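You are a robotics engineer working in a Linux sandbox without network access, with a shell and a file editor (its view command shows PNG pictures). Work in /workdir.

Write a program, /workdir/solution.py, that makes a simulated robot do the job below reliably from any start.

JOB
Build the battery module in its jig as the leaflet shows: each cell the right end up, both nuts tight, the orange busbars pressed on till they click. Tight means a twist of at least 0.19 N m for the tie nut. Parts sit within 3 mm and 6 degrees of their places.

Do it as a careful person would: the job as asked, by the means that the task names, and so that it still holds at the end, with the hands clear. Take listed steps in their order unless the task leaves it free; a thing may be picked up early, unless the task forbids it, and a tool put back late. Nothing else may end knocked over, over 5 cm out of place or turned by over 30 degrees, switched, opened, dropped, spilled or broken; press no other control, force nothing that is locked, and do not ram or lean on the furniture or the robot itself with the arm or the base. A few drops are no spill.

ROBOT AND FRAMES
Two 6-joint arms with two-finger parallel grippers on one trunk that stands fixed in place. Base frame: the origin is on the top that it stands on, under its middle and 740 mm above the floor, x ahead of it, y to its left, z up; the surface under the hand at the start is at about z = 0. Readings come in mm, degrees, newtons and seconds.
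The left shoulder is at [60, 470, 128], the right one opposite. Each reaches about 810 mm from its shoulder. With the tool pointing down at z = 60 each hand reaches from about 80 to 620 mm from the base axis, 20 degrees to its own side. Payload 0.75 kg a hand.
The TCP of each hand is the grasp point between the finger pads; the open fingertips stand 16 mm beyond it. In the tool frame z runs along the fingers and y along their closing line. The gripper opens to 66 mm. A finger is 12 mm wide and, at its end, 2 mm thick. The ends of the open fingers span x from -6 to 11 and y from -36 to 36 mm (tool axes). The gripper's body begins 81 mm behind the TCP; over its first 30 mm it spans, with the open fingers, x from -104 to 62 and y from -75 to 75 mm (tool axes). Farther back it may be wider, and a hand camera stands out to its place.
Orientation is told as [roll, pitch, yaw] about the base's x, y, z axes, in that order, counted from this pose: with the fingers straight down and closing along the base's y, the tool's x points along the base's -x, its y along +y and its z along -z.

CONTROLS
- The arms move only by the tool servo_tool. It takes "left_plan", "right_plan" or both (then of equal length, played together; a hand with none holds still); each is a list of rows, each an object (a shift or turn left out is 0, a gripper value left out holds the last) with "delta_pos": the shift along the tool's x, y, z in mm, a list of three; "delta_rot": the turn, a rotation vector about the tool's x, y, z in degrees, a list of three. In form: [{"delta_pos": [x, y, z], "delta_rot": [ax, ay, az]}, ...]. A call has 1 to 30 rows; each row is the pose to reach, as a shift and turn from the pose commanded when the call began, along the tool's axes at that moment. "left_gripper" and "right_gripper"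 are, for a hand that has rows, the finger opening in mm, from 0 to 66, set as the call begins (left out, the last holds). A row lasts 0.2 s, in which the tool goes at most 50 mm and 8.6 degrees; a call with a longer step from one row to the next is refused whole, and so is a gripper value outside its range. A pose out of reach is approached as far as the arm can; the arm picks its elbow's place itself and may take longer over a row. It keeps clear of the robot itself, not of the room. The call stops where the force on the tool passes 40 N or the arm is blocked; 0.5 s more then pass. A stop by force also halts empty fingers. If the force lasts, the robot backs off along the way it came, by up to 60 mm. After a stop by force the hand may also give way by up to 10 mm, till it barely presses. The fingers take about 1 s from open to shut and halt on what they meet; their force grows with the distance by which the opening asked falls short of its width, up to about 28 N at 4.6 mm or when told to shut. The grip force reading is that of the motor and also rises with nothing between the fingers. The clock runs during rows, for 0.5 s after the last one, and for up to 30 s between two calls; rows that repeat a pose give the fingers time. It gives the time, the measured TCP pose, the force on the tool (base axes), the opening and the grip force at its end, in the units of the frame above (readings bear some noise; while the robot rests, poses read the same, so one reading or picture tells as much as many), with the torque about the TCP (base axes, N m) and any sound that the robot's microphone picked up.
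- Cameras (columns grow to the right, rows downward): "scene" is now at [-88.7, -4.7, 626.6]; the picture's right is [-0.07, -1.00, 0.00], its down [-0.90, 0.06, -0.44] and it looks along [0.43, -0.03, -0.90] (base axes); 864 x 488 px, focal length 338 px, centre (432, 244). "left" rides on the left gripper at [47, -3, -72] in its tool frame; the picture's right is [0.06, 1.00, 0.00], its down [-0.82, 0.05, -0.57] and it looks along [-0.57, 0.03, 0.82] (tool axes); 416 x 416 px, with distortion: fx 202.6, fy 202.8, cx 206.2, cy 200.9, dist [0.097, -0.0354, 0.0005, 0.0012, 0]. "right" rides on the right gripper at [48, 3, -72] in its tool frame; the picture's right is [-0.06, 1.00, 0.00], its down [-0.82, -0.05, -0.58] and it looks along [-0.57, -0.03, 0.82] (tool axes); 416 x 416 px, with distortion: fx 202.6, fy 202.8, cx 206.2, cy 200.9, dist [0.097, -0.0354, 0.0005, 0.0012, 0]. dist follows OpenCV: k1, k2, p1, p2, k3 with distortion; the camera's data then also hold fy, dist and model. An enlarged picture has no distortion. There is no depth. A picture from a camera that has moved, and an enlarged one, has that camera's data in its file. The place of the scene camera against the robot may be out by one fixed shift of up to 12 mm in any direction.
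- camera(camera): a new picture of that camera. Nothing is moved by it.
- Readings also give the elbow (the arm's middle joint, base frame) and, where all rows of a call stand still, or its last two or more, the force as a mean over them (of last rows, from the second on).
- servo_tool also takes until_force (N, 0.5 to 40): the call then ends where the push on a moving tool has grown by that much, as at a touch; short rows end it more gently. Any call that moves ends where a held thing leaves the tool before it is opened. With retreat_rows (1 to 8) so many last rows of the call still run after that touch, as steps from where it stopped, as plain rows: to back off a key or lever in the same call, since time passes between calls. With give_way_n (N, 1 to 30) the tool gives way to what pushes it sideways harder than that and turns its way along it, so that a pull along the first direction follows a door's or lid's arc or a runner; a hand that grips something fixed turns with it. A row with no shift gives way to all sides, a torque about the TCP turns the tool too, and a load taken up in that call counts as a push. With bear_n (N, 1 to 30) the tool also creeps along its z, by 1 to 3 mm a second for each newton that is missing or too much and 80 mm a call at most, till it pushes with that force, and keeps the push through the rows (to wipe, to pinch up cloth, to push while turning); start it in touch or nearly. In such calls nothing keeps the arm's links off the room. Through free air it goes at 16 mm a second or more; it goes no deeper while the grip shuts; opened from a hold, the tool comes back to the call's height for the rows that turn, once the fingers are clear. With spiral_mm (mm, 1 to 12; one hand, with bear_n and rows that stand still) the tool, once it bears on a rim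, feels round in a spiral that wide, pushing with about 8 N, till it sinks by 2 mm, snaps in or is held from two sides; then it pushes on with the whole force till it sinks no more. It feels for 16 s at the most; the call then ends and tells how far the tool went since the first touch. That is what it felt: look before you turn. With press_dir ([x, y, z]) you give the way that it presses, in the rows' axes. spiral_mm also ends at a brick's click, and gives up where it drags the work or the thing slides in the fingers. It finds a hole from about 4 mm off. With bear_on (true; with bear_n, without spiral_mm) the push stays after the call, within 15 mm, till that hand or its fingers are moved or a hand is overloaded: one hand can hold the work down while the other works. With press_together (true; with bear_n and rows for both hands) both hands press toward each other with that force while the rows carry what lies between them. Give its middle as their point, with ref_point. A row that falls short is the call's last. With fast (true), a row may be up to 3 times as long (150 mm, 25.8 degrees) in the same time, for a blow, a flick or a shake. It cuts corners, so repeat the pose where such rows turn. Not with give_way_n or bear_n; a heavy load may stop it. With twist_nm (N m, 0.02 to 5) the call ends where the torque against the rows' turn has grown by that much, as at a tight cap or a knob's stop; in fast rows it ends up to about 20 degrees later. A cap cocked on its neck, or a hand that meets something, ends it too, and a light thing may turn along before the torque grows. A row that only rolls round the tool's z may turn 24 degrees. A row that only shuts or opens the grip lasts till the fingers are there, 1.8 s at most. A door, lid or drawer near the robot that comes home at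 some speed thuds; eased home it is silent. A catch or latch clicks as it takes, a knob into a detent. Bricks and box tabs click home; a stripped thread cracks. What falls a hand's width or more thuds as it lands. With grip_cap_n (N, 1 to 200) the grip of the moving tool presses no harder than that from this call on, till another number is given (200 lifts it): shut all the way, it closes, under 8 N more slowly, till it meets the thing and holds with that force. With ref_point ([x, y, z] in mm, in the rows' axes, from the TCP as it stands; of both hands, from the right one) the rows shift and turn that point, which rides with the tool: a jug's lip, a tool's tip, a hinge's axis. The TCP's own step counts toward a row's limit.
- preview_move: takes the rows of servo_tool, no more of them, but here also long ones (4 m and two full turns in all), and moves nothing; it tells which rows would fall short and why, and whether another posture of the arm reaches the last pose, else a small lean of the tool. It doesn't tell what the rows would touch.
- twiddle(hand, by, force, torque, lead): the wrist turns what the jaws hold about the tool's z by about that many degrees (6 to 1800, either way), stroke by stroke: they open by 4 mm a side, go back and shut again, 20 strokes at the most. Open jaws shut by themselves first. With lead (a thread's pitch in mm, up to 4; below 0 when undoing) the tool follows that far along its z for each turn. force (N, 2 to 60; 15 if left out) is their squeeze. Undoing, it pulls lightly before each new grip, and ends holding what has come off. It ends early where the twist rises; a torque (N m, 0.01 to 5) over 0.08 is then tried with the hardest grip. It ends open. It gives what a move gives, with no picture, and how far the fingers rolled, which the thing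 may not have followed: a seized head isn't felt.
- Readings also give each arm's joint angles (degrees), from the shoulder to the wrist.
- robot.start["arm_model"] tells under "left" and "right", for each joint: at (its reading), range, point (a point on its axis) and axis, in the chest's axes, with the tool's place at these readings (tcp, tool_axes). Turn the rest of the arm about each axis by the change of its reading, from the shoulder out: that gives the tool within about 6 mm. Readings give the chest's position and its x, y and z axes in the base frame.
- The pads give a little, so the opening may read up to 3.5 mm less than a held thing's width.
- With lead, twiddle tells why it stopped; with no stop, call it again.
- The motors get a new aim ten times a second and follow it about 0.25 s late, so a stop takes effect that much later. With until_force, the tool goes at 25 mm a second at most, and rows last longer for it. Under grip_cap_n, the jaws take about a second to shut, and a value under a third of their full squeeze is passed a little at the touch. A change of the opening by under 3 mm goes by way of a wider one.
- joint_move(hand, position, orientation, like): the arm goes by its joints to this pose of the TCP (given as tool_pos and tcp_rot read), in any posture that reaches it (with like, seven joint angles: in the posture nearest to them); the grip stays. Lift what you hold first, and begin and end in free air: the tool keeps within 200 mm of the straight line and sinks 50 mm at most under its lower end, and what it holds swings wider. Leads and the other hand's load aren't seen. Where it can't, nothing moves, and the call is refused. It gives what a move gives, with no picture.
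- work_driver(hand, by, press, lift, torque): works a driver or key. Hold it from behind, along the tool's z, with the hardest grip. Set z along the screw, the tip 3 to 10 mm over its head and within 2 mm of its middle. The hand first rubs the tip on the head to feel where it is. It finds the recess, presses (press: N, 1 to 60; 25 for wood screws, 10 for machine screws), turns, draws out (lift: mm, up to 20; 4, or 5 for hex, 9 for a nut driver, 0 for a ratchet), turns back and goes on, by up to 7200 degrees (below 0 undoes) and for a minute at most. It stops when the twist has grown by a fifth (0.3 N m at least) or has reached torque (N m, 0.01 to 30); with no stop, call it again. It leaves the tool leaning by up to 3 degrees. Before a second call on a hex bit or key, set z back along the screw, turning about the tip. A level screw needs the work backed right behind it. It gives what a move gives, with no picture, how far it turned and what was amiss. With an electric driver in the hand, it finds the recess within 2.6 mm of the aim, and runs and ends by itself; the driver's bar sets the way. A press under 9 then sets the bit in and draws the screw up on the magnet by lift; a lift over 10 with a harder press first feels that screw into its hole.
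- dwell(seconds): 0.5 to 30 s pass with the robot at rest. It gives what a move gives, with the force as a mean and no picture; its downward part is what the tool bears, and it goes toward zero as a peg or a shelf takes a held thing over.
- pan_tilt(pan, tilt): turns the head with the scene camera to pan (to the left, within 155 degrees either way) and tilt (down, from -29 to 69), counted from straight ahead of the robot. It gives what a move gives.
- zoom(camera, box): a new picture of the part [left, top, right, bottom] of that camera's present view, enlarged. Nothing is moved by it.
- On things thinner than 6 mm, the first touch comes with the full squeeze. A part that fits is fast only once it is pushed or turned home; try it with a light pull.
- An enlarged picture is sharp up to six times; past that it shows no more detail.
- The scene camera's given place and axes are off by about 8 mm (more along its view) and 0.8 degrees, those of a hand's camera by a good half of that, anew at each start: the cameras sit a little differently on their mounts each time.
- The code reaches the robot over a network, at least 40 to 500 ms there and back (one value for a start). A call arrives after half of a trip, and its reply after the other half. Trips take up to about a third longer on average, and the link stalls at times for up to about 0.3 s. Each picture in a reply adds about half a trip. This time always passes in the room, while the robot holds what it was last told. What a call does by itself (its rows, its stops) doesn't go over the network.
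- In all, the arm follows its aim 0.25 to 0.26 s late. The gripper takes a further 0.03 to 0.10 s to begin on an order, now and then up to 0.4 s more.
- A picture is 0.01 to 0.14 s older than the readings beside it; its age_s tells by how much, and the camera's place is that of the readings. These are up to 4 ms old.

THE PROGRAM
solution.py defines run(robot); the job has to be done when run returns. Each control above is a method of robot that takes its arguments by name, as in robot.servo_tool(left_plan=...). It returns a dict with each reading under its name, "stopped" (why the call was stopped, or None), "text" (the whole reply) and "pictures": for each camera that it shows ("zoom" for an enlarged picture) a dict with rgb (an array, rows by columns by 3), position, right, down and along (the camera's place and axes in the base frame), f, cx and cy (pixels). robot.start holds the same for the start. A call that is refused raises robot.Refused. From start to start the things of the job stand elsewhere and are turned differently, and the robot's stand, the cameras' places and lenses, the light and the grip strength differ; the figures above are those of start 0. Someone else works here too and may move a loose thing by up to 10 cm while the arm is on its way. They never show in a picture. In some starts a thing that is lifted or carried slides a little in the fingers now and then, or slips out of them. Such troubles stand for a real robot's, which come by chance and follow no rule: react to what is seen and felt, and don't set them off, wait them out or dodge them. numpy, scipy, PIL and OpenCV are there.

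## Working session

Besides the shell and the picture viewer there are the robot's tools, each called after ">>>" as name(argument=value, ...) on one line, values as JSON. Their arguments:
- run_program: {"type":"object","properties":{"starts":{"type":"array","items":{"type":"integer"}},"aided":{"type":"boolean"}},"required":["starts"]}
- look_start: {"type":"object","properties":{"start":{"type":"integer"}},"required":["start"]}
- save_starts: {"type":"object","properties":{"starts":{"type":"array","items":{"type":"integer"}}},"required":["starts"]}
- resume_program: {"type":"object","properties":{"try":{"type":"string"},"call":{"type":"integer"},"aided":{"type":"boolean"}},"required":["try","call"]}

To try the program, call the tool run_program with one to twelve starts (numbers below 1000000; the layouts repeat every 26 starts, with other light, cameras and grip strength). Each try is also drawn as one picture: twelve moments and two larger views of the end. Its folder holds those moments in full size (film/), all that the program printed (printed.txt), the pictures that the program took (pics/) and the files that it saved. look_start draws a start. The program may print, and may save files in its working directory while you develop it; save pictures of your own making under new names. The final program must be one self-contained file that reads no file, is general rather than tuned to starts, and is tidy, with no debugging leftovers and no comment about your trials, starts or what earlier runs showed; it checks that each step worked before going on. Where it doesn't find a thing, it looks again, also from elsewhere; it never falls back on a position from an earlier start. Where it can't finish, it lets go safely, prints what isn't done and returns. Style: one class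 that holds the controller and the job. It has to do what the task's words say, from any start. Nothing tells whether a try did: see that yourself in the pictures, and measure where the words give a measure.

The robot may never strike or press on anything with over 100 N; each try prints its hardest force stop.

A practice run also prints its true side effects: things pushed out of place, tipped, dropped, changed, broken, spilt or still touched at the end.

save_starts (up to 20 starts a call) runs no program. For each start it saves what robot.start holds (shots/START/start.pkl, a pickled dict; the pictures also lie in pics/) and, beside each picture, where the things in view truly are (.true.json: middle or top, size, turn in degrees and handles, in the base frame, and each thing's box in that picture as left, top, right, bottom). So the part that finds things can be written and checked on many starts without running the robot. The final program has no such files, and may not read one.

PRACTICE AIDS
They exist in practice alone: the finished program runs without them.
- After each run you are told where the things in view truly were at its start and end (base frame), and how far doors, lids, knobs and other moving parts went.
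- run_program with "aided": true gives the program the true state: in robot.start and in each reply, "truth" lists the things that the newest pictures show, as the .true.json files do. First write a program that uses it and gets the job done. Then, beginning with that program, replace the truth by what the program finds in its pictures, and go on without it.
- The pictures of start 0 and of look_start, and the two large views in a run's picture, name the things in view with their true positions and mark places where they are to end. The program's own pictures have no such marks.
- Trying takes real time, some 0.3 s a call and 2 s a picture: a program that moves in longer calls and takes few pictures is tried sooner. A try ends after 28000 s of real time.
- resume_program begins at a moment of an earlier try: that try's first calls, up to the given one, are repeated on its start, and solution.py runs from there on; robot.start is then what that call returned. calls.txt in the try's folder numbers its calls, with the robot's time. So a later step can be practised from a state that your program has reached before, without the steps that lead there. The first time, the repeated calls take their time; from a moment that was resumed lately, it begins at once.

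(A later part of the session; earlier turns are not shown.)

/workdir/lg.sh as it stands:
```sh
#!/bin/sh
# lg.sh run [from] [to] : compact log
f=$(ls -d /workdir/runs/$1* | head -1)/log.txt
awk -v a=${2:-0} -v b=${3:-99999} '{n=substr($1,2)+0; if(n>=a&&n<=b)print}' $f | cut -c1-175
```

>>> run_program(starts=[25,308,311,337,312,313,314,315,316,317,318,319])

```text
start 25: the program ran to its end; ended at 1291 s after 813 calls; force stops 0; side effects: none; picture: runs/064_start25/film.png
truly, at the start (base frame, mm): lower cell holder middle [32.0, -239.0, 47.0], turned 108.0 degrees; cooling plate middle [-18.0, 193.0, 21.0], turned 132.0 degrees; upper cell holder middle [201.0, -329.0, 7.0], turned -98.0 degrees; module cell middle [286.0, 235.0, 39.0], turned -89.0 degrees; module cell middle [239.0, 277.0, 39.0], turned -42.0 degrees; module cell middle [241.0, 189.0, 39.0], turned 5.0 degrees; module cell middle [331.0, 280.0, 39.0], turned 52.0 degrees; module cell middle [334.0, 148.0, 39.0], turned 99.0 degrees; module cell middle [242.0, 145.0, 39.0], turned 146.0 degrees; module cell middle [288.0, 147.0, 39.0], turned -167.0 degrees; module cell middle [240.0, 233.0, 39.0], turned -120.0 degrees; module cell middle [287.0, 191.0, 39.0], turned -73.0 degrees; module cell middle [332.0, 236.0, 39.0], turned -26.0 degrees; module cell middle [285.0, 278.0, 39.0], turned 21.0 degrees; module cell middle [333.0, 192.0, 39.0], turned 68.0 degrees; insulated busbar middle [323.0, 42.0, 17.0], turned -95.0 degrees
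truly, at the end (base frame, mm): lower cell holder middle [172.0, -40.0, 57.0], turned -90.0 degrees; cooling plate middle [173.0, -40.0, 53.0], turned -90.0 degrees; upper cell holder middle [172.0, -40.0, 82.0], turned -90.0 degrees; module cell middle [190.0, -28.0, 49.0], turned -173.0 degrees; module cell middle [154.0, 25.0, 49.0], turned 67.0 degrees; module cell middle [190.0, -2.0, 49.0], turned -37.0 degrees; module cell middle [190.0, -80.0, 49.0], turned 9.0 degrees; module cell middle [154.0, -80.0, 49.0], turned 56.0 degrees; module cell middle [154.0, -106.0, 49.0], turned 103.0 degrees; module cell middle [154.0, -53.0, 49.0], turned -69.0 degrees; module cell middle [154.0, -27.0, 49.0], turned -164.0 degrees; module cell middle [190.0, 25.0, 49.0], turned -121.0 degrees; module cell middle [154.0, -1.0, 49.0], turned 71.0 degrees; module cell middle [190.0, -53.0, 49.0], turned -24.0 degrees; insulated busbar middle [172.0, -92.0, 97.0], turned -90.0 degrees; insulated busbar middle [173.0, 12.0, 97.0], turned -90.0 degrees
Trouble with a tie nut: it was set down and needs a new look.
The module is built.
calls 813 t=1291.3 real=1171 cpu=68

start 308: the program ran to its end; ended at 1205 s after 767 calls; force stops 0; side effects: none; picture: runs/064_start308/film.png
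truly, at the start (base frame, mm): lower cell holder middle [81.0, -237.0, 47.0], turned 170.0 degrees; cooling plate middle [288.0, 477.0, 21.0], turned -75.0 degrees; upper cell holder middle [475.0, -377.0, 7.0], turned 168.0 degrees; module cell middle [258.0, 276.0, 39.0], turned -91.0 degrees; module cell middle [213.0, 321.0, 39.0], turned -44.0 degrees; module cell middle [211.0, 233.0, 39.0], turned 3.0 degrees; module cell middle [305.0, 319.0, 39.0], turned 50.0 degrees; module cell middle [302.0, 187.0, 39.0], turned 97.0 degrees; module cell middle [210.0, 189.0, 39.0], turned 144.0 degrees; module cell middle [256.0, 188.0, 39.0], turned -169.0 degrees; module cell middle [212.0, 277.0, 39.0], turned -122.0 degrees; module cell middle [257.0, 232.0, 39.0], turned -75.0 degrees; module cell middle [304.0, 275.0, 39.0], turned -28.0 degrees; module cell middle [259.0, 320.0, 39.0], turned 19.0 degrees; module cell middle [303.0, 231.0, 39.0], turned 66.0 degrees; insulated busbar middle [414.0, 107.0, 17.0], turned -87.0 degrees
truly, at the end (base frame, mm): lower cell holder middle [272.0, 10.0, 57.0], turned -90.0 degrees; cooling plate middle [273.0, 10.0, 53.0], turned 90.0 degrees; upper cell holder middle [273.0, 10.0, 82.0], turned -90.0 degrees; module cell middle [254.0, 75.0, 49.0], turned -9.0 degrees; module cell middle [255.0, -3.0, 49.0], turned -168.0 degrees; module cell middle [291.0, 48.0, 49.0], turned -123.0 degrees; module cell middle [254.0, -30.0, 49.0], turned 103.0 degrees; module cell middle [254.0, -56.0, 49.0], turned -160.0 degrees; module cell middle [255.0, 22.0, 49.0], turned -165.0 degrees; module cell middle [291.0, 23.0, 49.0], turned -139.0 degrees; module cell middle [254.0, 48.0, 49.0], turned 169.0 degrees; module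 cell middle [291.0, -56.0, 49.0], turned -25.0 degrees; insulated busbar middle [273.0, 62.0, 97.0], turned -90.0 degrees; insulated busbar middle [273.0, 10.0, 97.0], turned -90.0 degrees; insulated busbar middle [273.0, -42.0, 97.0], turned -90.0 degrees; tie nut middle [273.0, 116.0, 97.0], turned -45.0 degrees
The module is built.
calls 767 t=1205.0 real=1105 cpu=75

start 311: the program ran to its end; ended at 1146 s after 756 calls; force stops 0; side effects: none; picture: runs/064_start311/film.png
truly, at the start (base frame, mm): lower cell holder middle [32.0, -239.0, 47.0], turned 108.0 degrees; cooling plate middle [-18.0, 193.0, 21.0], turned 132.0 degrees; upper cell holder middle [201.0, -329.0, 7.0], turned -98.0 degrees; module cell middle [286.0, 235.0, 39.0], turned -89.0 degrees; module cell middle [239.0, 277.0, 39.0], turned -42.0 degrees; module cell middle [241.0, 189.0, 39.0], turned 5.0 degrees; module cell middle [331.0, 280.0, 39.0], turned 52.0 degrees; module cell middle [334.0, 148.0, 39.0], turned 99.0 degrees; module cell middle [242.0, 145.0, 39.0], turned 146.0 degrees; module cell middle [288.0, 147.0, 39.0], turned -167.0 degrees; module cell middle [240.0, 233.0, 39.0], turned -120.0 degrees; module cell middle [287.0, 191.0, 39.0], turned -73.0 degrees; module cell middle [332.0, 236.0, 39.0], turned -26.0 degrees; module cell middle [285.0, 278.0, 39.0], turned 21.0 degrees; module cell middle [333.0, 192.0, 39.0], turned 68.0 degrees; insulated busbar middle [323.0, 42.0, 17.0], turned -95.0 degrees
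truly, at the end (base frame, mm): lower cell holder middle [172.0, -40.0, 57.0], turned -90.0 degrees; cooling plate middle [171.0, -39.0, 53.0], turned -90.0 degrees; upper cell holder middle [172.0, -40.0, 82.0], turned -90.0 degrees; module cell middle [190.0, -26.0, 49.0], turned -180.0 degrees; module cell middle [154.0, 26.0, 49.0], turned 68.0 degrees; module cell middle [189.0, -104.0, 49.0], turned 34.0 degrees; module cell middle [190.0, 0.0, 49.0], turned -35.0 degrees; module cell middle [190.0, -79.0, 49.0], turned 10.0 degrees; module cell middle [154.0, -79.0, 49.0], turned 56.0 degrees; module cell middle [154.0, -105.0, 49.0], turned 103.0 degrees; module cell middle [154.0, -52.0, 49.0], turned -48.0 degrees; module cell middle [154.0, -26.0, 49.0], turned -163.0 degrees; module cell middle [190.0, 26.0, 49.0], turned -118.0 degrees; module cell middle [154.0, 0.0, 49.0], turned 71.0 degrees; module cell middle [190.0, -52.0, 49.0], turned -17.0 degrees; insulated busbar middle [172.0, 12.0, 97.0], turned -90.0 degrees
Trouble with a tie nut: it was set down and needs a new look.
The module is built.
calls 756 t=1146.3 real=1046 cpu=67

start 337: the program ran to its end; ended at 1311 s after 826 calls; force stops 0; side effects: none; picture: runs/064_start337/film.png
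truly, at the start (base frame, mm): lower cell holder middle [32.0, -239.0, 47.0], turned 108.0 degrees; cooling plate middle [-18.0, 193.0, 21.0], turned 132.0 degrees; upper cell holder middle [201.0, -329.0, 7.0], turned -98.0 degrees; module cell middle [286.0, 235.0, 39.0], turned -89.0 degrees; module cell middle [239.0, 277.0, 39.0], turned -42.0 degrees; module cell middle [241.0, 189.0, 39.0], turned 5.0 degrees; module cell middle [331.0, 280.0, 39.0], turned 52.0 degrees; module cell middle [334.0, 148.0, 39.0], turned 99.0 degrees; module cell middle [242.0, 145.0, 39.0], turned 146.0 degrees; module cell middle [288.0, 147.0, 39.0], turned -167.0 degrees; module cell middle [240.0, 233.0, 39.0], turned -120.0 degrees; module cell middle [287.0, 191.0, 39.0], turned -73.0 degrees; module cell middle [332.0, 236.0, 39.0], turned -26.0 degrees; module cell middle [285.0, 278.0, 39.0], turned 21.0 degrees; module cell middle [333.0, 192.0, 39.0], turned 68.0 degrees; insulated busbar middle [323.0, 42.0, 17.0], turned -95.0 degrees
truly, at the end (base frame, mm): lower cell holder middle [172.0, -40.0, 57.0], turned -90.0 degrees; cooling plate middle [173.0, -40.0, 53.0], turned -90.0 degrees; upper cell holder middle [173.0, -40.0, 82.0], turned -90.0 degrees; module cell middle [190.0, -26.0, 49.0], turned 180.0 degrees; module cell middle [155.0, 26.0, 49.0], turned 67.0 degrees; module cell middle [191.0, -1.0, 49.0], turned -35.0 degrees; module cell middle [190.0, -78.0, 49.0], turned 10.0 degrees; module cell middle [154.0, -78.0, 49.0], turned 56.0 degrees; module cell middle [154.0, -105.0, 49.0], turned 102.0 degrees; module cell middle [155.0, -52.0, 49.0], turned 108.0 degrees; module cell middle [154.0, -27.0, 49.0], turned -168.0 degrees; module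 cell middle [191.0, 26.0, 49.0], turned -118.0 degrees; module cell middle [154.0, 0.0, 49.0], turned 72.0 degrees; module cell middle [190.0, -53.0, 49.0], turned -21.0 degrees; insulated busbar middle [172.0, -92.0, 97.0], turned -90.0 degrees; insulated busbar middle [173.0, 12.0, 97.0], turned -90.0 degrees
The module is built.
calls 826 t=1310.7 real=1165 cpu=66

start 312: the program ran to its end; ended at 2417 s after 1247 calls; force stops 0; side effects: none; picture: runs/064_start312/film.png
truly, at the start (base frame, mm): lower cell holder middle [97.0, -242.0, 47.0], turned -122.0 degrees; cooling plate middle [425.0, 291.0, 21.0], turned 95.0 degrees; upper cell holder middle [307.0, -385.0, 7.0], turned -107.0 degrees; module cell middle [252.0, 269.0, 39.0], turned -98.0 degrees; module cell middle [212.0, 319.0, 39.0], turned -51.0 degrees; module cell middle [200.0, 231.0, 39.0], turned -4.0 degrees; module cell middle [303.0, 306.0, 39.0], turned 43.0 degrees; module cell middle [285.0, 175.0, 39.0], turned 90.0 degrees; module cell middle [194.0, 188.0, 39.0], turned 137.0 degrees; module cell middle [240.0, 182.0, 39.0], turned -176.0 degrees; module cell middle [206.0, 275.0, 39.0], turned -129.0 degrees; module cell middle [246.0, 225.0, 39.0], turned -82.0 degrees; module cell middle [297.0, 263.0, 39.0], turned -35.0 degrees; module cell middle [257.0, 312.0, 39.0], turned 12.0 degrees; module cell middle [291.0, 219.0, 39.0], turned 59.0 degrees; insulated busbar middle [389.0, 51.0, 17.0], turned -81.0 degrees
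truly, at the end (base frame, mm): lower cell holder middle [272.0, -40.0, 57.0], turned -90.0 degrees; cooling plate middle [272.0, -42.0, 53.0], turned 90.0 degrees; upper cell holder middle [272.0, -40.0, 82.0], turned -90.0 degrees; module cell middle [254.0, 24.0, 49.0], turned 13.0 degrees; module cell middle [291.0, 25.0, 49.0], turned 121.0 degrees; module cell middle [255.0, -53.0, 49.0], turned 169.0 degrees; module cell middle [255.0, -2.0, 49.0], turned 113.0 degrees; module cell middle [254.0, -80.0, 49.0], turned 0.0 degrees; module cell middle [291.0, -80.0, 49.0], turned -172.0 degrees; module cell middle [255.0, -106.0, 49.0], turned 96.0 degrees; module cell middle [290.0, -53.0, 49.0], turned 39.0 degrees; module cell middle [255.0, -28.0, 49.0], turned -35.0 degrees; module cell middle [290.0, -27.0, 49.0], turned -164.0 degrees; module cell middle [290.0, -2.0, 49.0], turned 163.0 degrees; module cell middle [291.0, -106.0, 49.0], turned 91.0 degrees; insulated busbar middle [282.0, 24.0, 101.0], turned -90.0 degrees
Trouble with a tie nut: it is not in the hand.
Trouble with a tie nut: it is not in the hand.
Trouble with a busbar: it is not in the hand.
Trouble with a busbar: something is in the way of the right hand.
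Trouble with a busbar: something is in the way of the left hand.
Trouble with a busbar: it was set down and needs a new look.
Trouble with a busbar: something is in the way of the right hand.
Trouble with a busbar: something is in the way of the left hand.
Trouble with a busbar: something is in the way of the right hand.
Trouble with a busbar: something is in the way of the left hand.
Trouble with a busbar: something is in the way of the right hand.
Trouble with a busbar: it was set down and needs a new look.
Not done: a busbar, a busbar, a busbar
calls 1247 t=2417.1 real=1954 cpu=123

start 313: the program ran to its end; ended at 1323 s after 785 calls; force stops 0; side effects: none; picture: runs/064_start313/film.png
truly, at the start (base frame, mm): lower cell holder middle [86.0, -235.0, 47.0], turned -106.0 degrees; cooling plate middle [115.0, 138.0, 21.0], turned -82.0 degrees; upper cell holder middle [308.0, -268.0, 7.0], turned 109.0 degrees; module cell middle [397.0, 362.0, 39.0], turned -77.0 degrees; module cell middle [342.0, 395.0, 39.0], turned -30.0 degrees; module cell middle [362.0, 309.0, 39.0], turned 17.0 degrees; module cell middle [431.0, 415.0, 39.0], turned 64.0 degrees; module cell middle [461.0, 287.0, 39.0], turned 111.0 degrees; module cell middle [371.0, 266.0, 39.0], turned 158.0 degrees; module cell middle [416.0, 276.0, 39.0], turned -155.0 degrees; module cell middle [352.0, 352.0, 39.0], turned -108.0 degrees; module cell middle [406.0, 319.0, 39.0], turned -61.0 degrees; module cell middle [441.0, 372.0, 39.0], turned -14.0 degrees; module cell middle [387.0, 405.0, 39.0], turned 33.0 degrees; module cell middle [451.0, 329.0, 39.0], turned 80.0 degrees; insulated busbar middle [408.0, 143.0, 17.0], turned -91.0 degrees
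truly, at the end (base frame, mm): lower cell holder middle [272.0, 60.0, 57.0], turned -90.0 degrees; cooling plate middle [272.0, 59.0, 53.0], turned -90.0 degrees; upper cell holder middle [272.0, 60.0, 82.0], turned 90.0 degrees; module cell middle [290.0, 73.0, 49.0], turned -166.0 degrees; module cell middle [254.0, 125.0, 49.0], turned 14.0 degrees; module cell middle [290.0, -5.0, 49.0], turned -73.0 degrees; module cell middle [290.0, 99.0, 49.0], turned -27.0 degrees; module cell middle [290.0, 21.0, 49.0], turned 21.0 degrees; module cell middle [254.0, 21.0, 49.0], turned 74.0 degrees; module cell middle [254.0, -5.0, 49.0], turned 120.0 degrees; module cell middle [254.0, 47.0, 49.0], turned 102.0 degrees; module cell middle [254.0, 73.0, 49.0], turned -150.0 degrees; module cell middle [290.0, 125.0, 49.0], turned -103.0 degrees; module cell middle [254.0, 99.0, 49.0], turned -55.0 degrees; module cell middle [290.0, 47.0, 49.0], turned -12.0 degrees; insulated busbar middle [272.0, 112.0, 97.0], turned -90.0 degrees
Trouble with a tie nut: it was set down and needs a new look.
The module is built.
calls 785 t=1323.0 real=1198 cpu=70

start 314: the program ran to its end; ended at 1478 s after 948 calls; force stops 0; side effects: none; picture: runs/064_start314/film.png
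truly, at the start (base frame, mm): lower cell holder middle [61.0, -183.0, 47.0], turned 109.0 degrees; cooling plate middle [346.0, 263.0, 21.0], turned 74.0 degrees; upper cell holder middle [319.0, -435.0, 7.0], turned 4.0 degrees; module cell middle [103.0, 253.0, 39.0], turned -80.0 degrees; module cell middle [50.0, 288.0, 39.0], turned -33.0 degrees; module cell middle [65.0, 201.0, 39.0], turned 14.0 degrees; module cell middle [140.0, 304.0, 39.0], turned 61.0 degrees; module cell middle [163.0, 174.0, 39.0], turned 108.0 degrees; module cell middle [73.0, 158.0, 39.0], turned 155.0 degrees; module cell middle [118.0, 166.0, 39.0], turned -158.0 degrees; module cell middle [57.0, 245.0, 39.0], turned -111.0 degrees; module cell middle [110.0, 210.0, 39.0], turned -64.0 degrees; module cell middle [148.0, 261.0, 39.0], turned -17.0 degrees; module cell middle [95.0, 296.0, 39.0], turned 30.0 degrees; module cell middle [156.0, 218.0, 39.0], turned 77.0 degrees; insulated busbar middle [400.0, 44.0, 17.0], turned -92.0 degrees
truly, at the end (base frame, mm): lower cell holder middle [222.0, -40.0, 57.0], turned -90.0 degrees; cooling plate middle [221.0, -39.0, 53.0], turned 90.0 degrees; upper cell holder middle [222.0, -40.0, 82.0], turned 90.0 degrees; module cell middle [204.0, 25.0, 49.0], turned 112.0 degrees; module cell middle [204.0, -53.0, 49.0], turned 167.0 degrees; module cell middle [204.0, -1.0, 49.0], turned -71.0 degrees; module cell middle [204.0, -79.0, 49.0], turned 18.0 degrees; module cell middle [205.0, -105.0, 49.0], turned 112.0 degrees; module cell middle [205.0, -28.0, 49.0], turned 126.0 degrees; module cell middle [241.0, -106.0, 49.0], turned 167.0 degrees; insulated busbar middle [222.0, 12.0, 97.0], turned -90.0 degrees; insulated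 busbar middle [222.0, -40.0, 97.0], turned -90.0 degrees; insulated busbar middle [223.0, -92.0, 97.0], turned -89.0 degrees; tie nut middle [223.0, -146.0, 97.0], turned -24.0 degrees; tie nut middle [222.0, 66.0, 97.0], turned 170.0 degrees; graded cell tray middle [106.0, 231.0, 12.0], turned -80.0 degrees
Trouble with a tie nut: it is not where it was seen.
The module is built.
calls 948 t=1478.1 real=1328 cpu=110

start 315: the program ran to its end; ended at 1438 s after 744 calls; force stops 0; side effects: none; picture: runs/064_start315/film.png
truly, at the start (base frame, mm): lower cell holder middle [171.0, -234.0, 47.0], turned 95.0 degrees; cooling plate middle [308.0, 568.0, 21.0], turned 146.0 degrees; upper cell holder middle [312.0, -359.0, 7.0], turned -89.0 degrees; module cell middle [342.0, 345.0, 39.0], turned -61.0 degrees; module cell middle [280.0, 361.0, 39.0], turned -14.0 degrees; module cell middle [323.0, 284.0, 39.0], turned 33.0 degrees; module cell middle [360.0, 406.0, 39.0], turned 80.0 degrees; module cell middle [425.0, 291.0, 39.0], turned 127.0 degrees; module cell middle [344.0, 246.0, 39.0], turned 174.0 degrees; module cell middle [384.0, 268.0, 39.0], turned -139.0 degrees; module cell middle [301.0, 323.0, 39.0], turned -92.0 degrees; module cell middle [363.0, 307.0, 39.0], turned -45.0 degrees; module cell middle [382.0, 368.0, 39.0], turned 2.0 degrees; module cell middle [320.0, 384.0, 39.0], turned 49.0 degrees; module cell middle [403.0, 329.0, 39.0], turned 96.0 degrees; insulated busbar middle [399.0, 112.0, 17.0], turned -83.0 degrees
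truly, at the end (base frame, mm): lower cell holder middle [272.0, 60.0, 57.0], turned -90.0 degrees; cooling plate middle [272.0, 60.0, 53.0], turned -89.0 degrees; upper cell holder middle [272.0, 60.0, 82.0], turned -90.0 degrees; module cell middle [290.0, 73.0, 49.0], turned 147.0 degrees; module cell middle [254.0, 125.0, 49.0], turned 77.0 degrees; module cell middle [254.0, -5.0, 49.0], turned -55.0 degrees; module cell middle [290.0, 99.0, 49.0], turned -89.0 degrees; module cell middle [254.0, 73.0, 49.0], turned 38.0 degrees; module cell middle [254.0, 21.0, 49.0], turned 84.0 degrees; module cell middle [290.0, -5.0, 49.0], turned 132.0 degrees; module cell middle [254.0, 47.0, 49.0], turned 79.0 degrees; module cell middle [290.0, 21.0, 49.0], turned -134.0 degrees; module cell middle [290.0, 126.0, 49.0], turned -87.0 degrees; module cell middle [254.0, 99.0, 49.0], turned 138.0 degrees; module cell middle [290.0, 47.0, 49.0], turned 9.0 degrees; insulated busbar middle [272.0, 112.0, 97.0], turned -90.0 degrees
The module is built.
calls 744 t=1437.8 real=1228 cpu=67

start 316: the program ran to its end; ended at 1420 s after 807 calls; force stops 0; side effects: none; picture: runs/064_start316/film.png
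truly, at the start (base frame, mm): lower cell holder middle [129.0, -291.0, 47.0], turned -174.0 degrees; cooling plate middle [492.0, 367.0, 21.0], turned -162.0 degrees; upper cell holder middle [314.0, -363.0, 7.0], turned -92.0 degrees; module cell middle [179.0, 228.0, 39.0], turned -119.0 degrees; module cell middle [160.0, 289.0, 39.0], turned -72.0 degrees; module cell middle [118.0, 212.0, 39.0], turned -25.0 degrees; module cell middle [241.0, 244.0, 39.0], turned 22.0 degrees; module cell middle [177.0, 129.0, 39.0], turned 69.0 degrees; module cell middle [96.0, 174.0, 39.0], turned 116.0 degrees; module cell middle [137.0, 151.0, 39.0], turned 163.0 degrees; module cell middle [139.0, 250.0, 39.0], turned -150.0 degrees; module cell middle [158.0, 190.0, 39.0], turned -103.0 degrees; module cell middle [219.0, 206.0, 39.0], turned -56.0 degrees; module cell middle [201.0, 267.0, 39.0], turned -9.0 degrees; module cell middle [198.0, 167.0, 39.0], turned 38.0 degrees; insulated busbar middle [374.0, 144.0, 17.0], turned -77.0 degrees
truly, at the end (base frame, mm): lower cell holder middle [272.0, -40.0, 57.0], turned -90.0 degrees; cooling plate middle [273.0, -39.0, 53.0], turned 90.0 degrees; upper cell holder middle [273.0, -40.0, 82.0], turned -90.0 degrees; module cell middle [254.0, -53.0, 49.0], turned 164.0 degrees; module cell middle [254.0, -79.0, 49.0], turned 99.0 degrees; module cell middle [255.0, 25.0, 49.0], turned 7.0 degrees; module cell middle [255.0, -27.0, 49.0], turned 128.0 degrees; module cell middle [254.0, -1.0, 49.0], turned 161.0 degrees; module cell middle [254.0, -105.0, 49.0], turned -53.0 degrees; insulated busbar middle [272.0, -92.0, 97.0], turned -90.0 degrees; insulated busbar middle [273.0, -40.0, 97.0], turned -90.0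 degrees; insulated busbar middle [273.0, 12.0, 97.0], turned -90.0 degrees; tie nut middle [272.0, -146.0, 97.0], turned -32.0 degrees; tie nut middle [272.0, 66.0, 97.0], turned -10.0 degrees; graded cell tray middle [169.0, 209.0, 12.0], turned -119.0 degrees; busbar tray middle [392.0, 66.0, 4.0], turned -77.0 degrees
Trouble with a minus-up cell: it was set down and needs a new look.
The module is built.
calls 807 t=1420.2 real=1256 cpu=87

start 317: the program ran to its end; ended at 1756 s after 860 calls; force stops 0; side effects: none; picture: runs/064_start317/film.png
truly, at the start (base frame, mm): lower cell holder middle [131.0, -293.0, 47.0], turned 142.0 degrees; cooling plate middle [524.0, 340.0, 21.0], turned 129.0 degrees; upper cell holder middle [326.0, -263.0, 7.0], turned -80.0 degrees; module cell middle [270.0, 346.0, 39.0], turned -92.0 degrees; module cell middle [225.0, 391.0, 39.0], turned -45.0 degrees; module cell middle [222.0, 303.0, 39.0], turned 2.0 degrees; module cell middle [317.0, 388.0, 39.0], turned 49.0 degrees; module cell middle [313.0, 256.0, 39.0], turned 96.0 degrees; module cell middle [221.0, 259.0, 39.0], turned 143.0 degrees; module cell middle [267.0, 258.0, 39.0], turned -170.0 degrees; module cell middle [224.0, 347.0, 39.0], turned -123.0 degrees; module cell middle [268.0, 302.0, 39.0], turned -76.0 degrees; module cell middle [316.0, 344.0, 39.0], turned -29.0 degrees; module cell middle [271.0, 390.0, 39.0], turned 18.0 degrees; module cell middle [314.0, 300.0, 39.0], turned 65.0 degrees; insulated busbar middle [389.0, 131.0, 17.0], turned -84.0 degrees
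truly, at the end (base frame, mm): lower cell holder middle [272.0, 60.0, 57.0], turned -90.0 degrees; cooling plate middle [272.0, 60.0, 53.0], turned 90.0 degrees; upper cell holder middle [272.0, 60.0, 82.0], turned -90.0 degrees; module cell middle [254.0, 125.0, 49.0], turned -3.0 degrees; module cell middle [254.0, 47.0, 49.0], turned 113.0 degrees; module cell middle [290.0, 99.0, 49.0], turned 140.0 degrees; module cell middle [290.0, 21.0, 49.0], turned 10.0 degrees; module cell middle [254.0, 21.0, 49.0], turned -106.0 degrees; module cell middle [254.0, -5.0, 49.0], turned -100.0 degrees; module cell middle [254.0, 73.0, 49.0], turned 73.0 degrees; module cell middle [290.0, 73.0, 49.0], turned 121.0 degrees; module cell middle [254.0, 99.0, 49.0], turned 107.0 degrees; module cell middle [290.0, -5.0, 49.0], turned -85.0 degrees; insulated busbar middle [272.0, 112.0, 97.0], turned -90.0 degrees; insulated busbar middle [272.0, 60.0, 97.0], turned -90.0 degrees; insulated busbar middle [272.0, 8.0, 97.0], turned -91.0 degrees
Trouble with a tie nut: it is not where it was seen.
The module is built.
calls 860 t=1755.5 real=1442 cpu=90

start 318: the program ran to its end; ended at 1500 s after 812 calls; force stops 0; side effects: none; picture: runs/064_start318/film.png
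truly, at the start (base frame, mm): lower cell holder middle [89.0, -309.0, 47.0], turned 150.0 degrees; cooling plate middle [146.0, 197.0, 21.0], turned 67.0 degrees; upper cell holder middle [352.0, -341.0, 7.0], turned -97.0 degrees; module cell middle [331.0, 261.0, 39.0], turned -75.0 degrees; module cell middle [275.0, 292.0, 39.0], turned -28.0 degrees; module cell middle [297.0, 207.0, 39.0], turned 19.0 degrees; module cell middle [364.0, 315.0, 39.0], turned 66.0 degrees; module cell middle [397.0, 188.0, 39.0], turned 113.0 degrees; module cell middle [308.0, 164.0, 39.0], turned 160.0 degrees; module cell middle [353.0, 176.0, 39.0], turned -153.0 degrees; module cell middle [286.0, 250.0, 39.0], turned -106.0 degrees; module cell middle [342.0, 219.0, 39.0], turned -59.0 degrees; module cell middle [375.0, 273.0, 39.0], turned -12.0 degrees; module cell middle [319.0, 304.0, 39.0], turned 35.0 degrees; module cell middle [386.0, 230.0, 39.0], turned 82.0 degrees; insulated busbar middle [410.0, 40.0, 17.0], turned -96.0 degrees
truly, at the end (base frame, mm): lower cell holder middle [272.0, -40.0, 57.0], turned -90.0 degrees; cooling plate middle [272.0, -41.0, 53.0], turned -90.0 degrees; upper cell holder middle [272.0, -40.0, 82.0], turned -90.0 degrees; module cell middle [290.0, -27.0, 49.0], turned -165.0 degrees; module cell middle [254.0, 25.0, 49.0], turned 82.0 degrees; module cell middle [289.0, -104.0, 49.0], turned 29.0 degrees; module cell middle [290.0, -1.0, 49.0], turned -24.0 degrees; module cell middle [290.0, -79.0, 49.0], turned 23.0 degrees; module cell middle [254.0, -79.0, 49.0], turned 70.0 degrees; module cell middle [254.0, -105.0, 49.0], turned 117.0 degrees; module cell middle [254.0, -53.0, 49.0], turned -76.0 degrees; module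 cell middle [254.0, -27.0, 49.0], turned -148.0 degrees; module cell middle [290.0, 25.0, 49.0], turned -102.0 degrees; module cell middle [254.0, -1.0, 49.0], turned -115.0 degrees; module cell middle [290.0, -53.0, 49.0], turned -6.0 degrees; insulated busbar middle [272.0, 12.0, 97.0], turned -90.0 degrees
The module is built.
calls 812 t=1499.9 real=1357 cpu=74

start 319: the program ran to its end; ended at 1611 s after 796 calls; force stops 0; side effects: none; picture: runs/064_start319/film.png
truly, at the start (base frame, mm): lower cell holder middle [225.0, -368.0, 47.0], turned 114.0 degrees; cooling plate middle [50.0, 236.0, 21.0], turned 92.0 degrees; upper cell holder middle [358.0, -311.0, 7.0], turned -94.0 degrees; module cell middle [331.0, 318.0, 39.0], turned -119.0 degrees; module cell middle [312.0, 379.0, 39.0], turned -72.0 degrees; module cell middle [270.0, 302.0, 39.0], turned -25.0 degrees; module cell middle [393.0, 334.0, 39.0], turned 22.0 degrees; module cell middle [329.0, 219.0, 39.0], turned 69.0 degrees; module cell middle [248.0, 264.0, 39.0], turned 116.0 degrees; module cell middle [288.0, 241.0, 39.0], turned 163.0 degrees; module cell middle [291.0, 340.0, 39.0], turned -150.0 degrees; module cell middle [310.0, 280.0, 39.0], turned -103.0 degrees; module cell middle [371.0, 296.0, 39.0], turned -56.0 degrees; module cell middle [353.0, 356.0, 39.0], turned -9.0 degrees; module cell middle [350.0, 257.0, 39.0], turned 38.0 degrees; insulated busbar middle [435.0, 112.0, 17.0], turned -87.0 degrees
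truly, at the end (base frame, mm): lower cell holder middle [272.0, 10.0, 57.0], turned -90.0 degrees; cooling plate middle [272.0, 10.0, 53.0], turned 90.0 degrees; upper cell holder middle [272.0, 10.0, 82.0], turned -90.0 degrees; module cell middle [254.0, 75.0, 49.0], turned -69.0 degrees; module cell middle [290.0, 75.0, 49.0], turned 58.0 degrees; module cell middle [254.0, -3.0, 49.0], turned 146.0 degrees; module cell middle [254.0, 49.0, 49.0], turned -68.0 degrees; module cell middle [254.0, -29.0, 49.0], turned -20.0 degrees; module cell middle [290.0, -29.0, 49.0], turned -134.0 degrees; module cell middle [254.0, -56.0, 49.0], turned 55.0 degrees; module cell middle [290.0, -3.0, 49.0], turned -1.0 degrees; module cell middle [254.0, 22.0, 49.0], turned -73.0 degrees; module cell middle [289.0, 22.0, 49.0], turned -145.0 degrees; module cell middle [290.0, 49.0, 49.0], turned 22.0 degrees; module cell middle [290.0, -55.0, 49.0], turned -56.0 degrees; insulated busbar middle [272.0, -42.0, 97.0], turned -90.0 degrees
The module is built.
calls 796 t=1610.3 real=1316 cpu=68
```

```bash
cd /workdir && python clr.py 064; n=$(grep "MISHAP a busbar" -m1 runs/064_start312/log.txt | tr -d '[' | cut -d']' -f1); ./lg.sh 064_start312 $((n-28)) $((n+60)) | grep -v " sees [^b]" | cut -c1-200; awk -v n=$n '$1>=n-20 && $1<=n+20' runs/064_start312/replies.txt | cut -c1-300
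```

```text
064_start25 25 pole:41@50r/lower col:-8@409r/upper leaf:18@574r wall:127@583r/nut
064_start308 22 pole:33@566r/nut col:54@200l/minus leaf:34@404r/upper wall:60@401r/upper
064_start311 25 pole:40@553r/nut col:-8@396r/upper leaf:16@544r wall:130@546r/nut
064_start312 0 pole:16@1054l col:2@50r/lower leaf:31@673r wall:80@635r
064_start313 1 pole:23@599l col:8@48r/lower leaf:28@557r wall:72@552r
064_start314 2 pole:28@55r/lower col:23@509r/upper leaf:6@697r wall:35@697r
064_start315 3 pole:36@559r/nut col:30@47r/lower leaf:51@725r wall:23@356l
064_start316 4 pole:19@622l/nut col:6@44r leaf:39@420l/plate wall:54@420l/plate
064_start317 5 pole:27@663l col:26@45r leaf:33@430l/plate wall:18@430l/plate
064_start318 6 pole:21@624r col:5@45r leaf:32@429r wall:84@425r
064_start319 7 pole:38@594l/nut col:21@46r/lower leaf:21@443r wall:36@569r/nut
064_start337 25 pole:41@52r/lower col:-8@450r/upper leaf:19@614r wall:128@627r
[826] ** twists [0.17 0.26 0.06 0.2  0.17 0.21 0.19 0.24 0.3  0.34]
[829] ** nut [ 0.14 -0.09  0.63  0.82  0.14  0.  ]
[830] l move (contact) to [271.6  67.3 164. ] err=[ 2.06 -1.02  9.87 -1.42 -0.76  0.81] F=[0.6, 0.5, -5.4] g=37.9 
[830] CHECKPOINT 17 t=1507.8 real=1324
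[830] ** choice busbar left 1.2 0.5 180 [ 1.08 -0.   28.25 -0.   -8.   -0.  ]
[833] l move to [392.2  50.5  97.8] err=[-0.79  0.48  0.02  0.09  0.21 -0.21] F=[1.2, -2.4, 4.3] g=47.2 
[834]    l sees busbar29 ok n=138 share=0.96 surp=1.4 step=[-0.46 -0.33  0.04  0.26 -0.13 -0.12]
[834]    l sees busbar30 ok n=119 share=0.92 surp=2.0 step=[-0.06 -0.16  1.32 -0.11 -0.02 -0.02]
[834]    l sees busbar31 ok n=138 share=0.95 surp=3.7 step=[-0.73 -0.16  0.29  0.41  0.09  0.03]
[835] l move to [393.3  52.   51.1] err=[ 0.76  1.92 -1.35  0.2   0.05 -0.05] F=[1.9, -1.8, 3.4] g=47.2 
[836]    l sees busbar29 ok n=129 share=0.97 surp=1.8 step=[ 0.36  0.28 -0.28  0.28 -0.2   0.05]
[836]    l sees busbar30 ok n=119 share=0.97 surp=1.5 step=[-0.05 -0.07  0.67 -0.21  0.1  -0.  ]
[836]    l sees busbar31 ok n=118 share=0.86 surp=2.7 step=[-0.69 -0.17  0.13 -0.02  0.02  0.04]
[837] l move to [393.6  50.1  52.7] err=[ 1.22  0.13  0.39 -0.09 -0.04 -0.09] F=[0.1, 0.2, -2.9] g=47.2 
[838] l move to [390.9  51.1  48.3] err=[-1.48  1.13 -4.11  0.18  0.19 -0.12] F=[4.3, -3.9, -3.5] g=47.2 
[839] l move to [392.1  49.   54.5] err=[-0.28 -0.97  2.1   0.    0.06  0.09] F=[-1.8, 0.7, -4.9] g=47.2 
[840] l move to [392.3  49.5  51.8] err=[-0.17 -0.47 -0.58 -0.17 -0.17  0.11] F=[5.4, -7.3, 0.5] g=47.2 
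[841] l move (contact) to [392.1  49.7  32.3] err=[-0.33 -0.3  -0.12 -0.16 -0.09  0.14] F=[1.7, -1.9, 3.6] g=47.2 
[842] ** gripped 35.1 21.2 [-0.5  -0.01 -1.87 -0.18  0.18  0.1 ]
[843] l move (contact) to [392.7  50.   76.6] err=[ 0.8  -0.01  1.1   0.2  -0.15  0.21] F=[0.6, -0.9, -4.8] g=35.1 
[844]    l sees busbar29 ok n=67 share=1.00 surp=1.7 step=[-0.51 -0.34 -1.43 -0.44 -0.35  0.08]
[844]    l sees busbar31 ok n=93 share=1.00 surp=2.9 step=[-0.88 -0.43  0.06 -0.2   0.01 -0.14]
[844] ** in hand [ 4.68  0.03 27.39 -0.48  7.67  0.06] 35.1
[845] l move to [274.7   9.6 136.7] err=[-0.32 -0.69 -4.61  0.28  0.17  0.11] F=[2.5, -2.4, 2.3] g=0.0 
[845] ** MISHAP a busbar it is not in the hand
[847] l move (contact) to [274.8   9.6 171. ] err=[ 0.16 -0.04  4.52 -0.31 -0.19  0.03] F=[-0.2, 0.2, -4.5] g=9.9 
[848] l move to [333.1 438.8 230.1] err=[ 1.91 -1.11  0.21  0.05 -0.34 -0.29] F=[6.0, -2.2, 2.5] g=9.9 
[857]    s sees busbar30 ok n=127 share=0.98 surp=1.6 step=[ 2.06 -0.33 -2.35 -0.03  0.16 -0.03]
[857]    s sees busbar30 ok n=16 share=1.00 surp=1.4 step=[ 0.85  0.47 -0.33 -0.01  0.    0.01]
[857]    s sees busbar30 ok n=127 share=0.98 surp=1.3 step=[ 1.73 -0.31 -2.17 -0.07  0.09 -0.06]
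[857]    s sees busbar31 ok n=127 share=0.95 surp=1.1 step=[ 1.11 -0.06 -1.37 -0.04  0.11 -0.04]
[857]    s sees busbar31 ok n=127 share=0.95 surp=0.8 step=[ 0.76 -0.14 -1.19 -0.05  0.05 -0.03]
[857]    s sees busbar29 NO n=43 share=0.74 surp=5.8 step=[ 3.63 -0.12  0.07 -0.82 13.04  0.73]
[859] l move to [380.  331.5 231.7] err=[-0.34  0.69  1.76 -0.06 -0.27 -0.27] F=[-3.9, 2.0, -4.1] g=66.0 
[861] l move to [331.8  91.9 238.8] err=[ 0.85  0.99  8.83 -0.59 -0.54  0.13] F=[-5.7, 9.8, -5.6] g=66.0 
[863] l move to [154.3 198.3 231. ] err=[ 2.66 -2.12  1.23 -0.24 -0.01  0.13] F=[3.3, -6.0, 2.1] g=66.0 
[866] l move to [330.3 439.  232.2] err=[-0.81 -0.51  2.38 -0.13  0.24  0.17] F=[-3.1, 0.5, -0.8] g=66.0 
[868] r move to [ 378.5 -329.8  232.5] err=[-1.27 -0.2   2.52 -0.07 -0.14  0.02] F=[-2.7, -1.2, -1.5] g=66.0 
[870] r move to [329.1 -93.  238.1] err=[-1.04 -2.91  7.84  0.1  -0.59 -0.13] F=[-6.9, -10.3, -6.5] g=66.0 
[871]    r sees busbar30 ok n=133 share=1.00 surp=1.1 step=[-0.29  0.17 -0.26  0.01  0.03 -0.  ]
[871]    r sees busbar31 ok n=20 share=1.00 surp=0.4 step=[-0.14 -0.02 -0.05 -0.01  0.    0.01]
[872] r move to [ 150.8 -199.4  230.2] err=[ 1.34  0.79  0.24 -0.31 -0.11 -0.09] F=[2.9, 4.8, 1.5] g=66.0 
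[877] r move to [ 328.8 -439.4  230.6] err=[-1.37  0.86  0.29 -0.12  0.32  0.31] F=[-2.1, 0.4, -3.0] g=66.0 
[877]    s sees busbar29 NO n=43 share=0.74 surp=5.8 step=[ 3.52  1.78  0.12 -0.72 13.06  0.81]
[877] ** choice busbar right 1.4 0.5 180 [ -1.08   0.    28.25  12.56  -0.   179.56]
[879] r move to [403.5 -27.1  98.4] err=[-1.04  0.48  0.89  0.01 -0.05 -0.08] F=[1.1, 0.9, 4.0] g=47.2 
[880]    r sees busbar31 ok n=138 share=0.98 surp=1.3 step=[-0.59  0.2  -0.13 -0.28  0.08  0.08]
[881] r move to [403.4 -26.3  51.6] err=[-0.53  0.97 -0.93 -0.25 -0.12  0.26] F=[3.3, 2.2, 3.3] g=47.2 
[882]    r sees busbar31 ok n=138 share=0.99 surp=2.2 step=[ 0.65  0.4   0.81 -0.29 -0.16 -0.02]
[883] r move to [402.8 -25.6  54.5] err=[-0.97  1.67  1.9   0.06 -0.1  -0.04] F=[-1.1, -0.7, -5.0] g=47.2 
[884] r move to [402.4 -27.9  50.6] err=[-1.36 -0.61 -1.99 -0.16  0.08 -0.02] F=[7.2, 8.3, 1.4] g=47.2 
[885] r move to [404.3 -27.9  53.5] err=[ 0.46 -0.6   0.91 -0.16  0.08 -0.02] F=[-10.8, -13.2, -1.4] g=47.2 
[886] r move (contact) to [403.5 -26.7  33.8] err=[-0.35  0.55  1.21  0.06 -0.09 -0.17] F=[1.8, 1.7, 3.4] g=47.2 
[887] ** gripped 34.9 20.4 [-0.9   0.81 -0.26 -0.07 -0.02  0.04]
[888] r move (contact) to [403.5 -26.4  80.1] err=[ 0.54 -0.07  2.71 -0.   -0.21 -0.02] F=[-0.4, -0.9, -6.5] g=34.9 
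[889]    r sees busbar31 ok n=100 share=1.00 surp=1.7 step=[-0.8  -0.52 -1.31 -0.64  0.37  0.11]
[889] ** in hand [  6.41   0.09  28.65  13.35   0.74 179.46] 34.9
[890] r move to [277.2  12.4 140.9] err=[ 2.26 -1.09 -1.91 -0.55  0.23  0.21] F=[5.3, 11.0, 11.7] g=34.9 
[891]    r sees busbar31 ok n=93 share=0.95 surp=3.1 step=[ 0.16  0.08  0.33 -1.58 -0.17  0.26]
[891] ** in hand [  6.38  -0.01  28.38  15.73   0.54 179.06] 34.9
[892] r move to [276.3  11.5 145.4] err=[ 1.71 -1.    2.69 -0.27 -0.05 -0.18] F=[6.8, 14.3, 1.5] g=34.9 
[893] r move (contact) to [276.   14.5 136.4] err=[ 1.4   2.02 14.6   1.28 -0.67  0.13] F=[3.0, 3.9, 19.6] g=35.5 
[894]    r sees busbar31 ok n=99 share=0.59 surp=4.0 step=[ 0.02  0.92 -0.44  0.64  0.33 -0.65]
[894] ** in hand [   5.65    0.     28.94  -14.72   -0.85 -179.1 ] 35.5
[895] r move to [275.1  14.1 135.9] err=[ 0.63  2.03 13.66  1.73 -1.05  0.22] F=[0.9, 3.3, 14.2] g=35.5 
[895] ** MISHAP a busbar something is in the way of the right hand
[896] r move to [ 333.6 -439.6  229.6] err=[ 3.88  0.97 -0.82 -0.05 -0.1   0.5 ] F=[6.7, 1.1, 3.1] g=35.5 
[897] ** aside [136. 102.   0.] 0.08428527114657701 160 0
[899] r move to [136.9 101.4  54.4] err=[ 1.   -1.43 -0.06 -0.45 -0.17 -0.01] F=[-0.2, -1.6, 1.9] g=35.5 
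[900]    r sees busbar31 ok n=97 share=0.59 surp=3.5 step=[-0.02  0.14 -0.38  0.72  0.1  -0.4 ]
[901] r move (contact) to [135.3 104.   28.8] err=[-0.48  0.94  3.09  0.5  -0.14  0.12] F=[0.8, 2.0, 7.3] g=35.5 
[903] r move (contact) to [135.7 103.2  72.9] err=[-0.69 -0.08  2.02  0.21  0.02  0.13] F=[0.4, -1.7, -6.3] g=50.1 
[905] r move to [ 334.2 -436.5  228.2] err=[ 4.17  3.39 -1.81  0.1  -0.2   0.09] F=[6.9, 0.4, 1.7] g=50.1 
```

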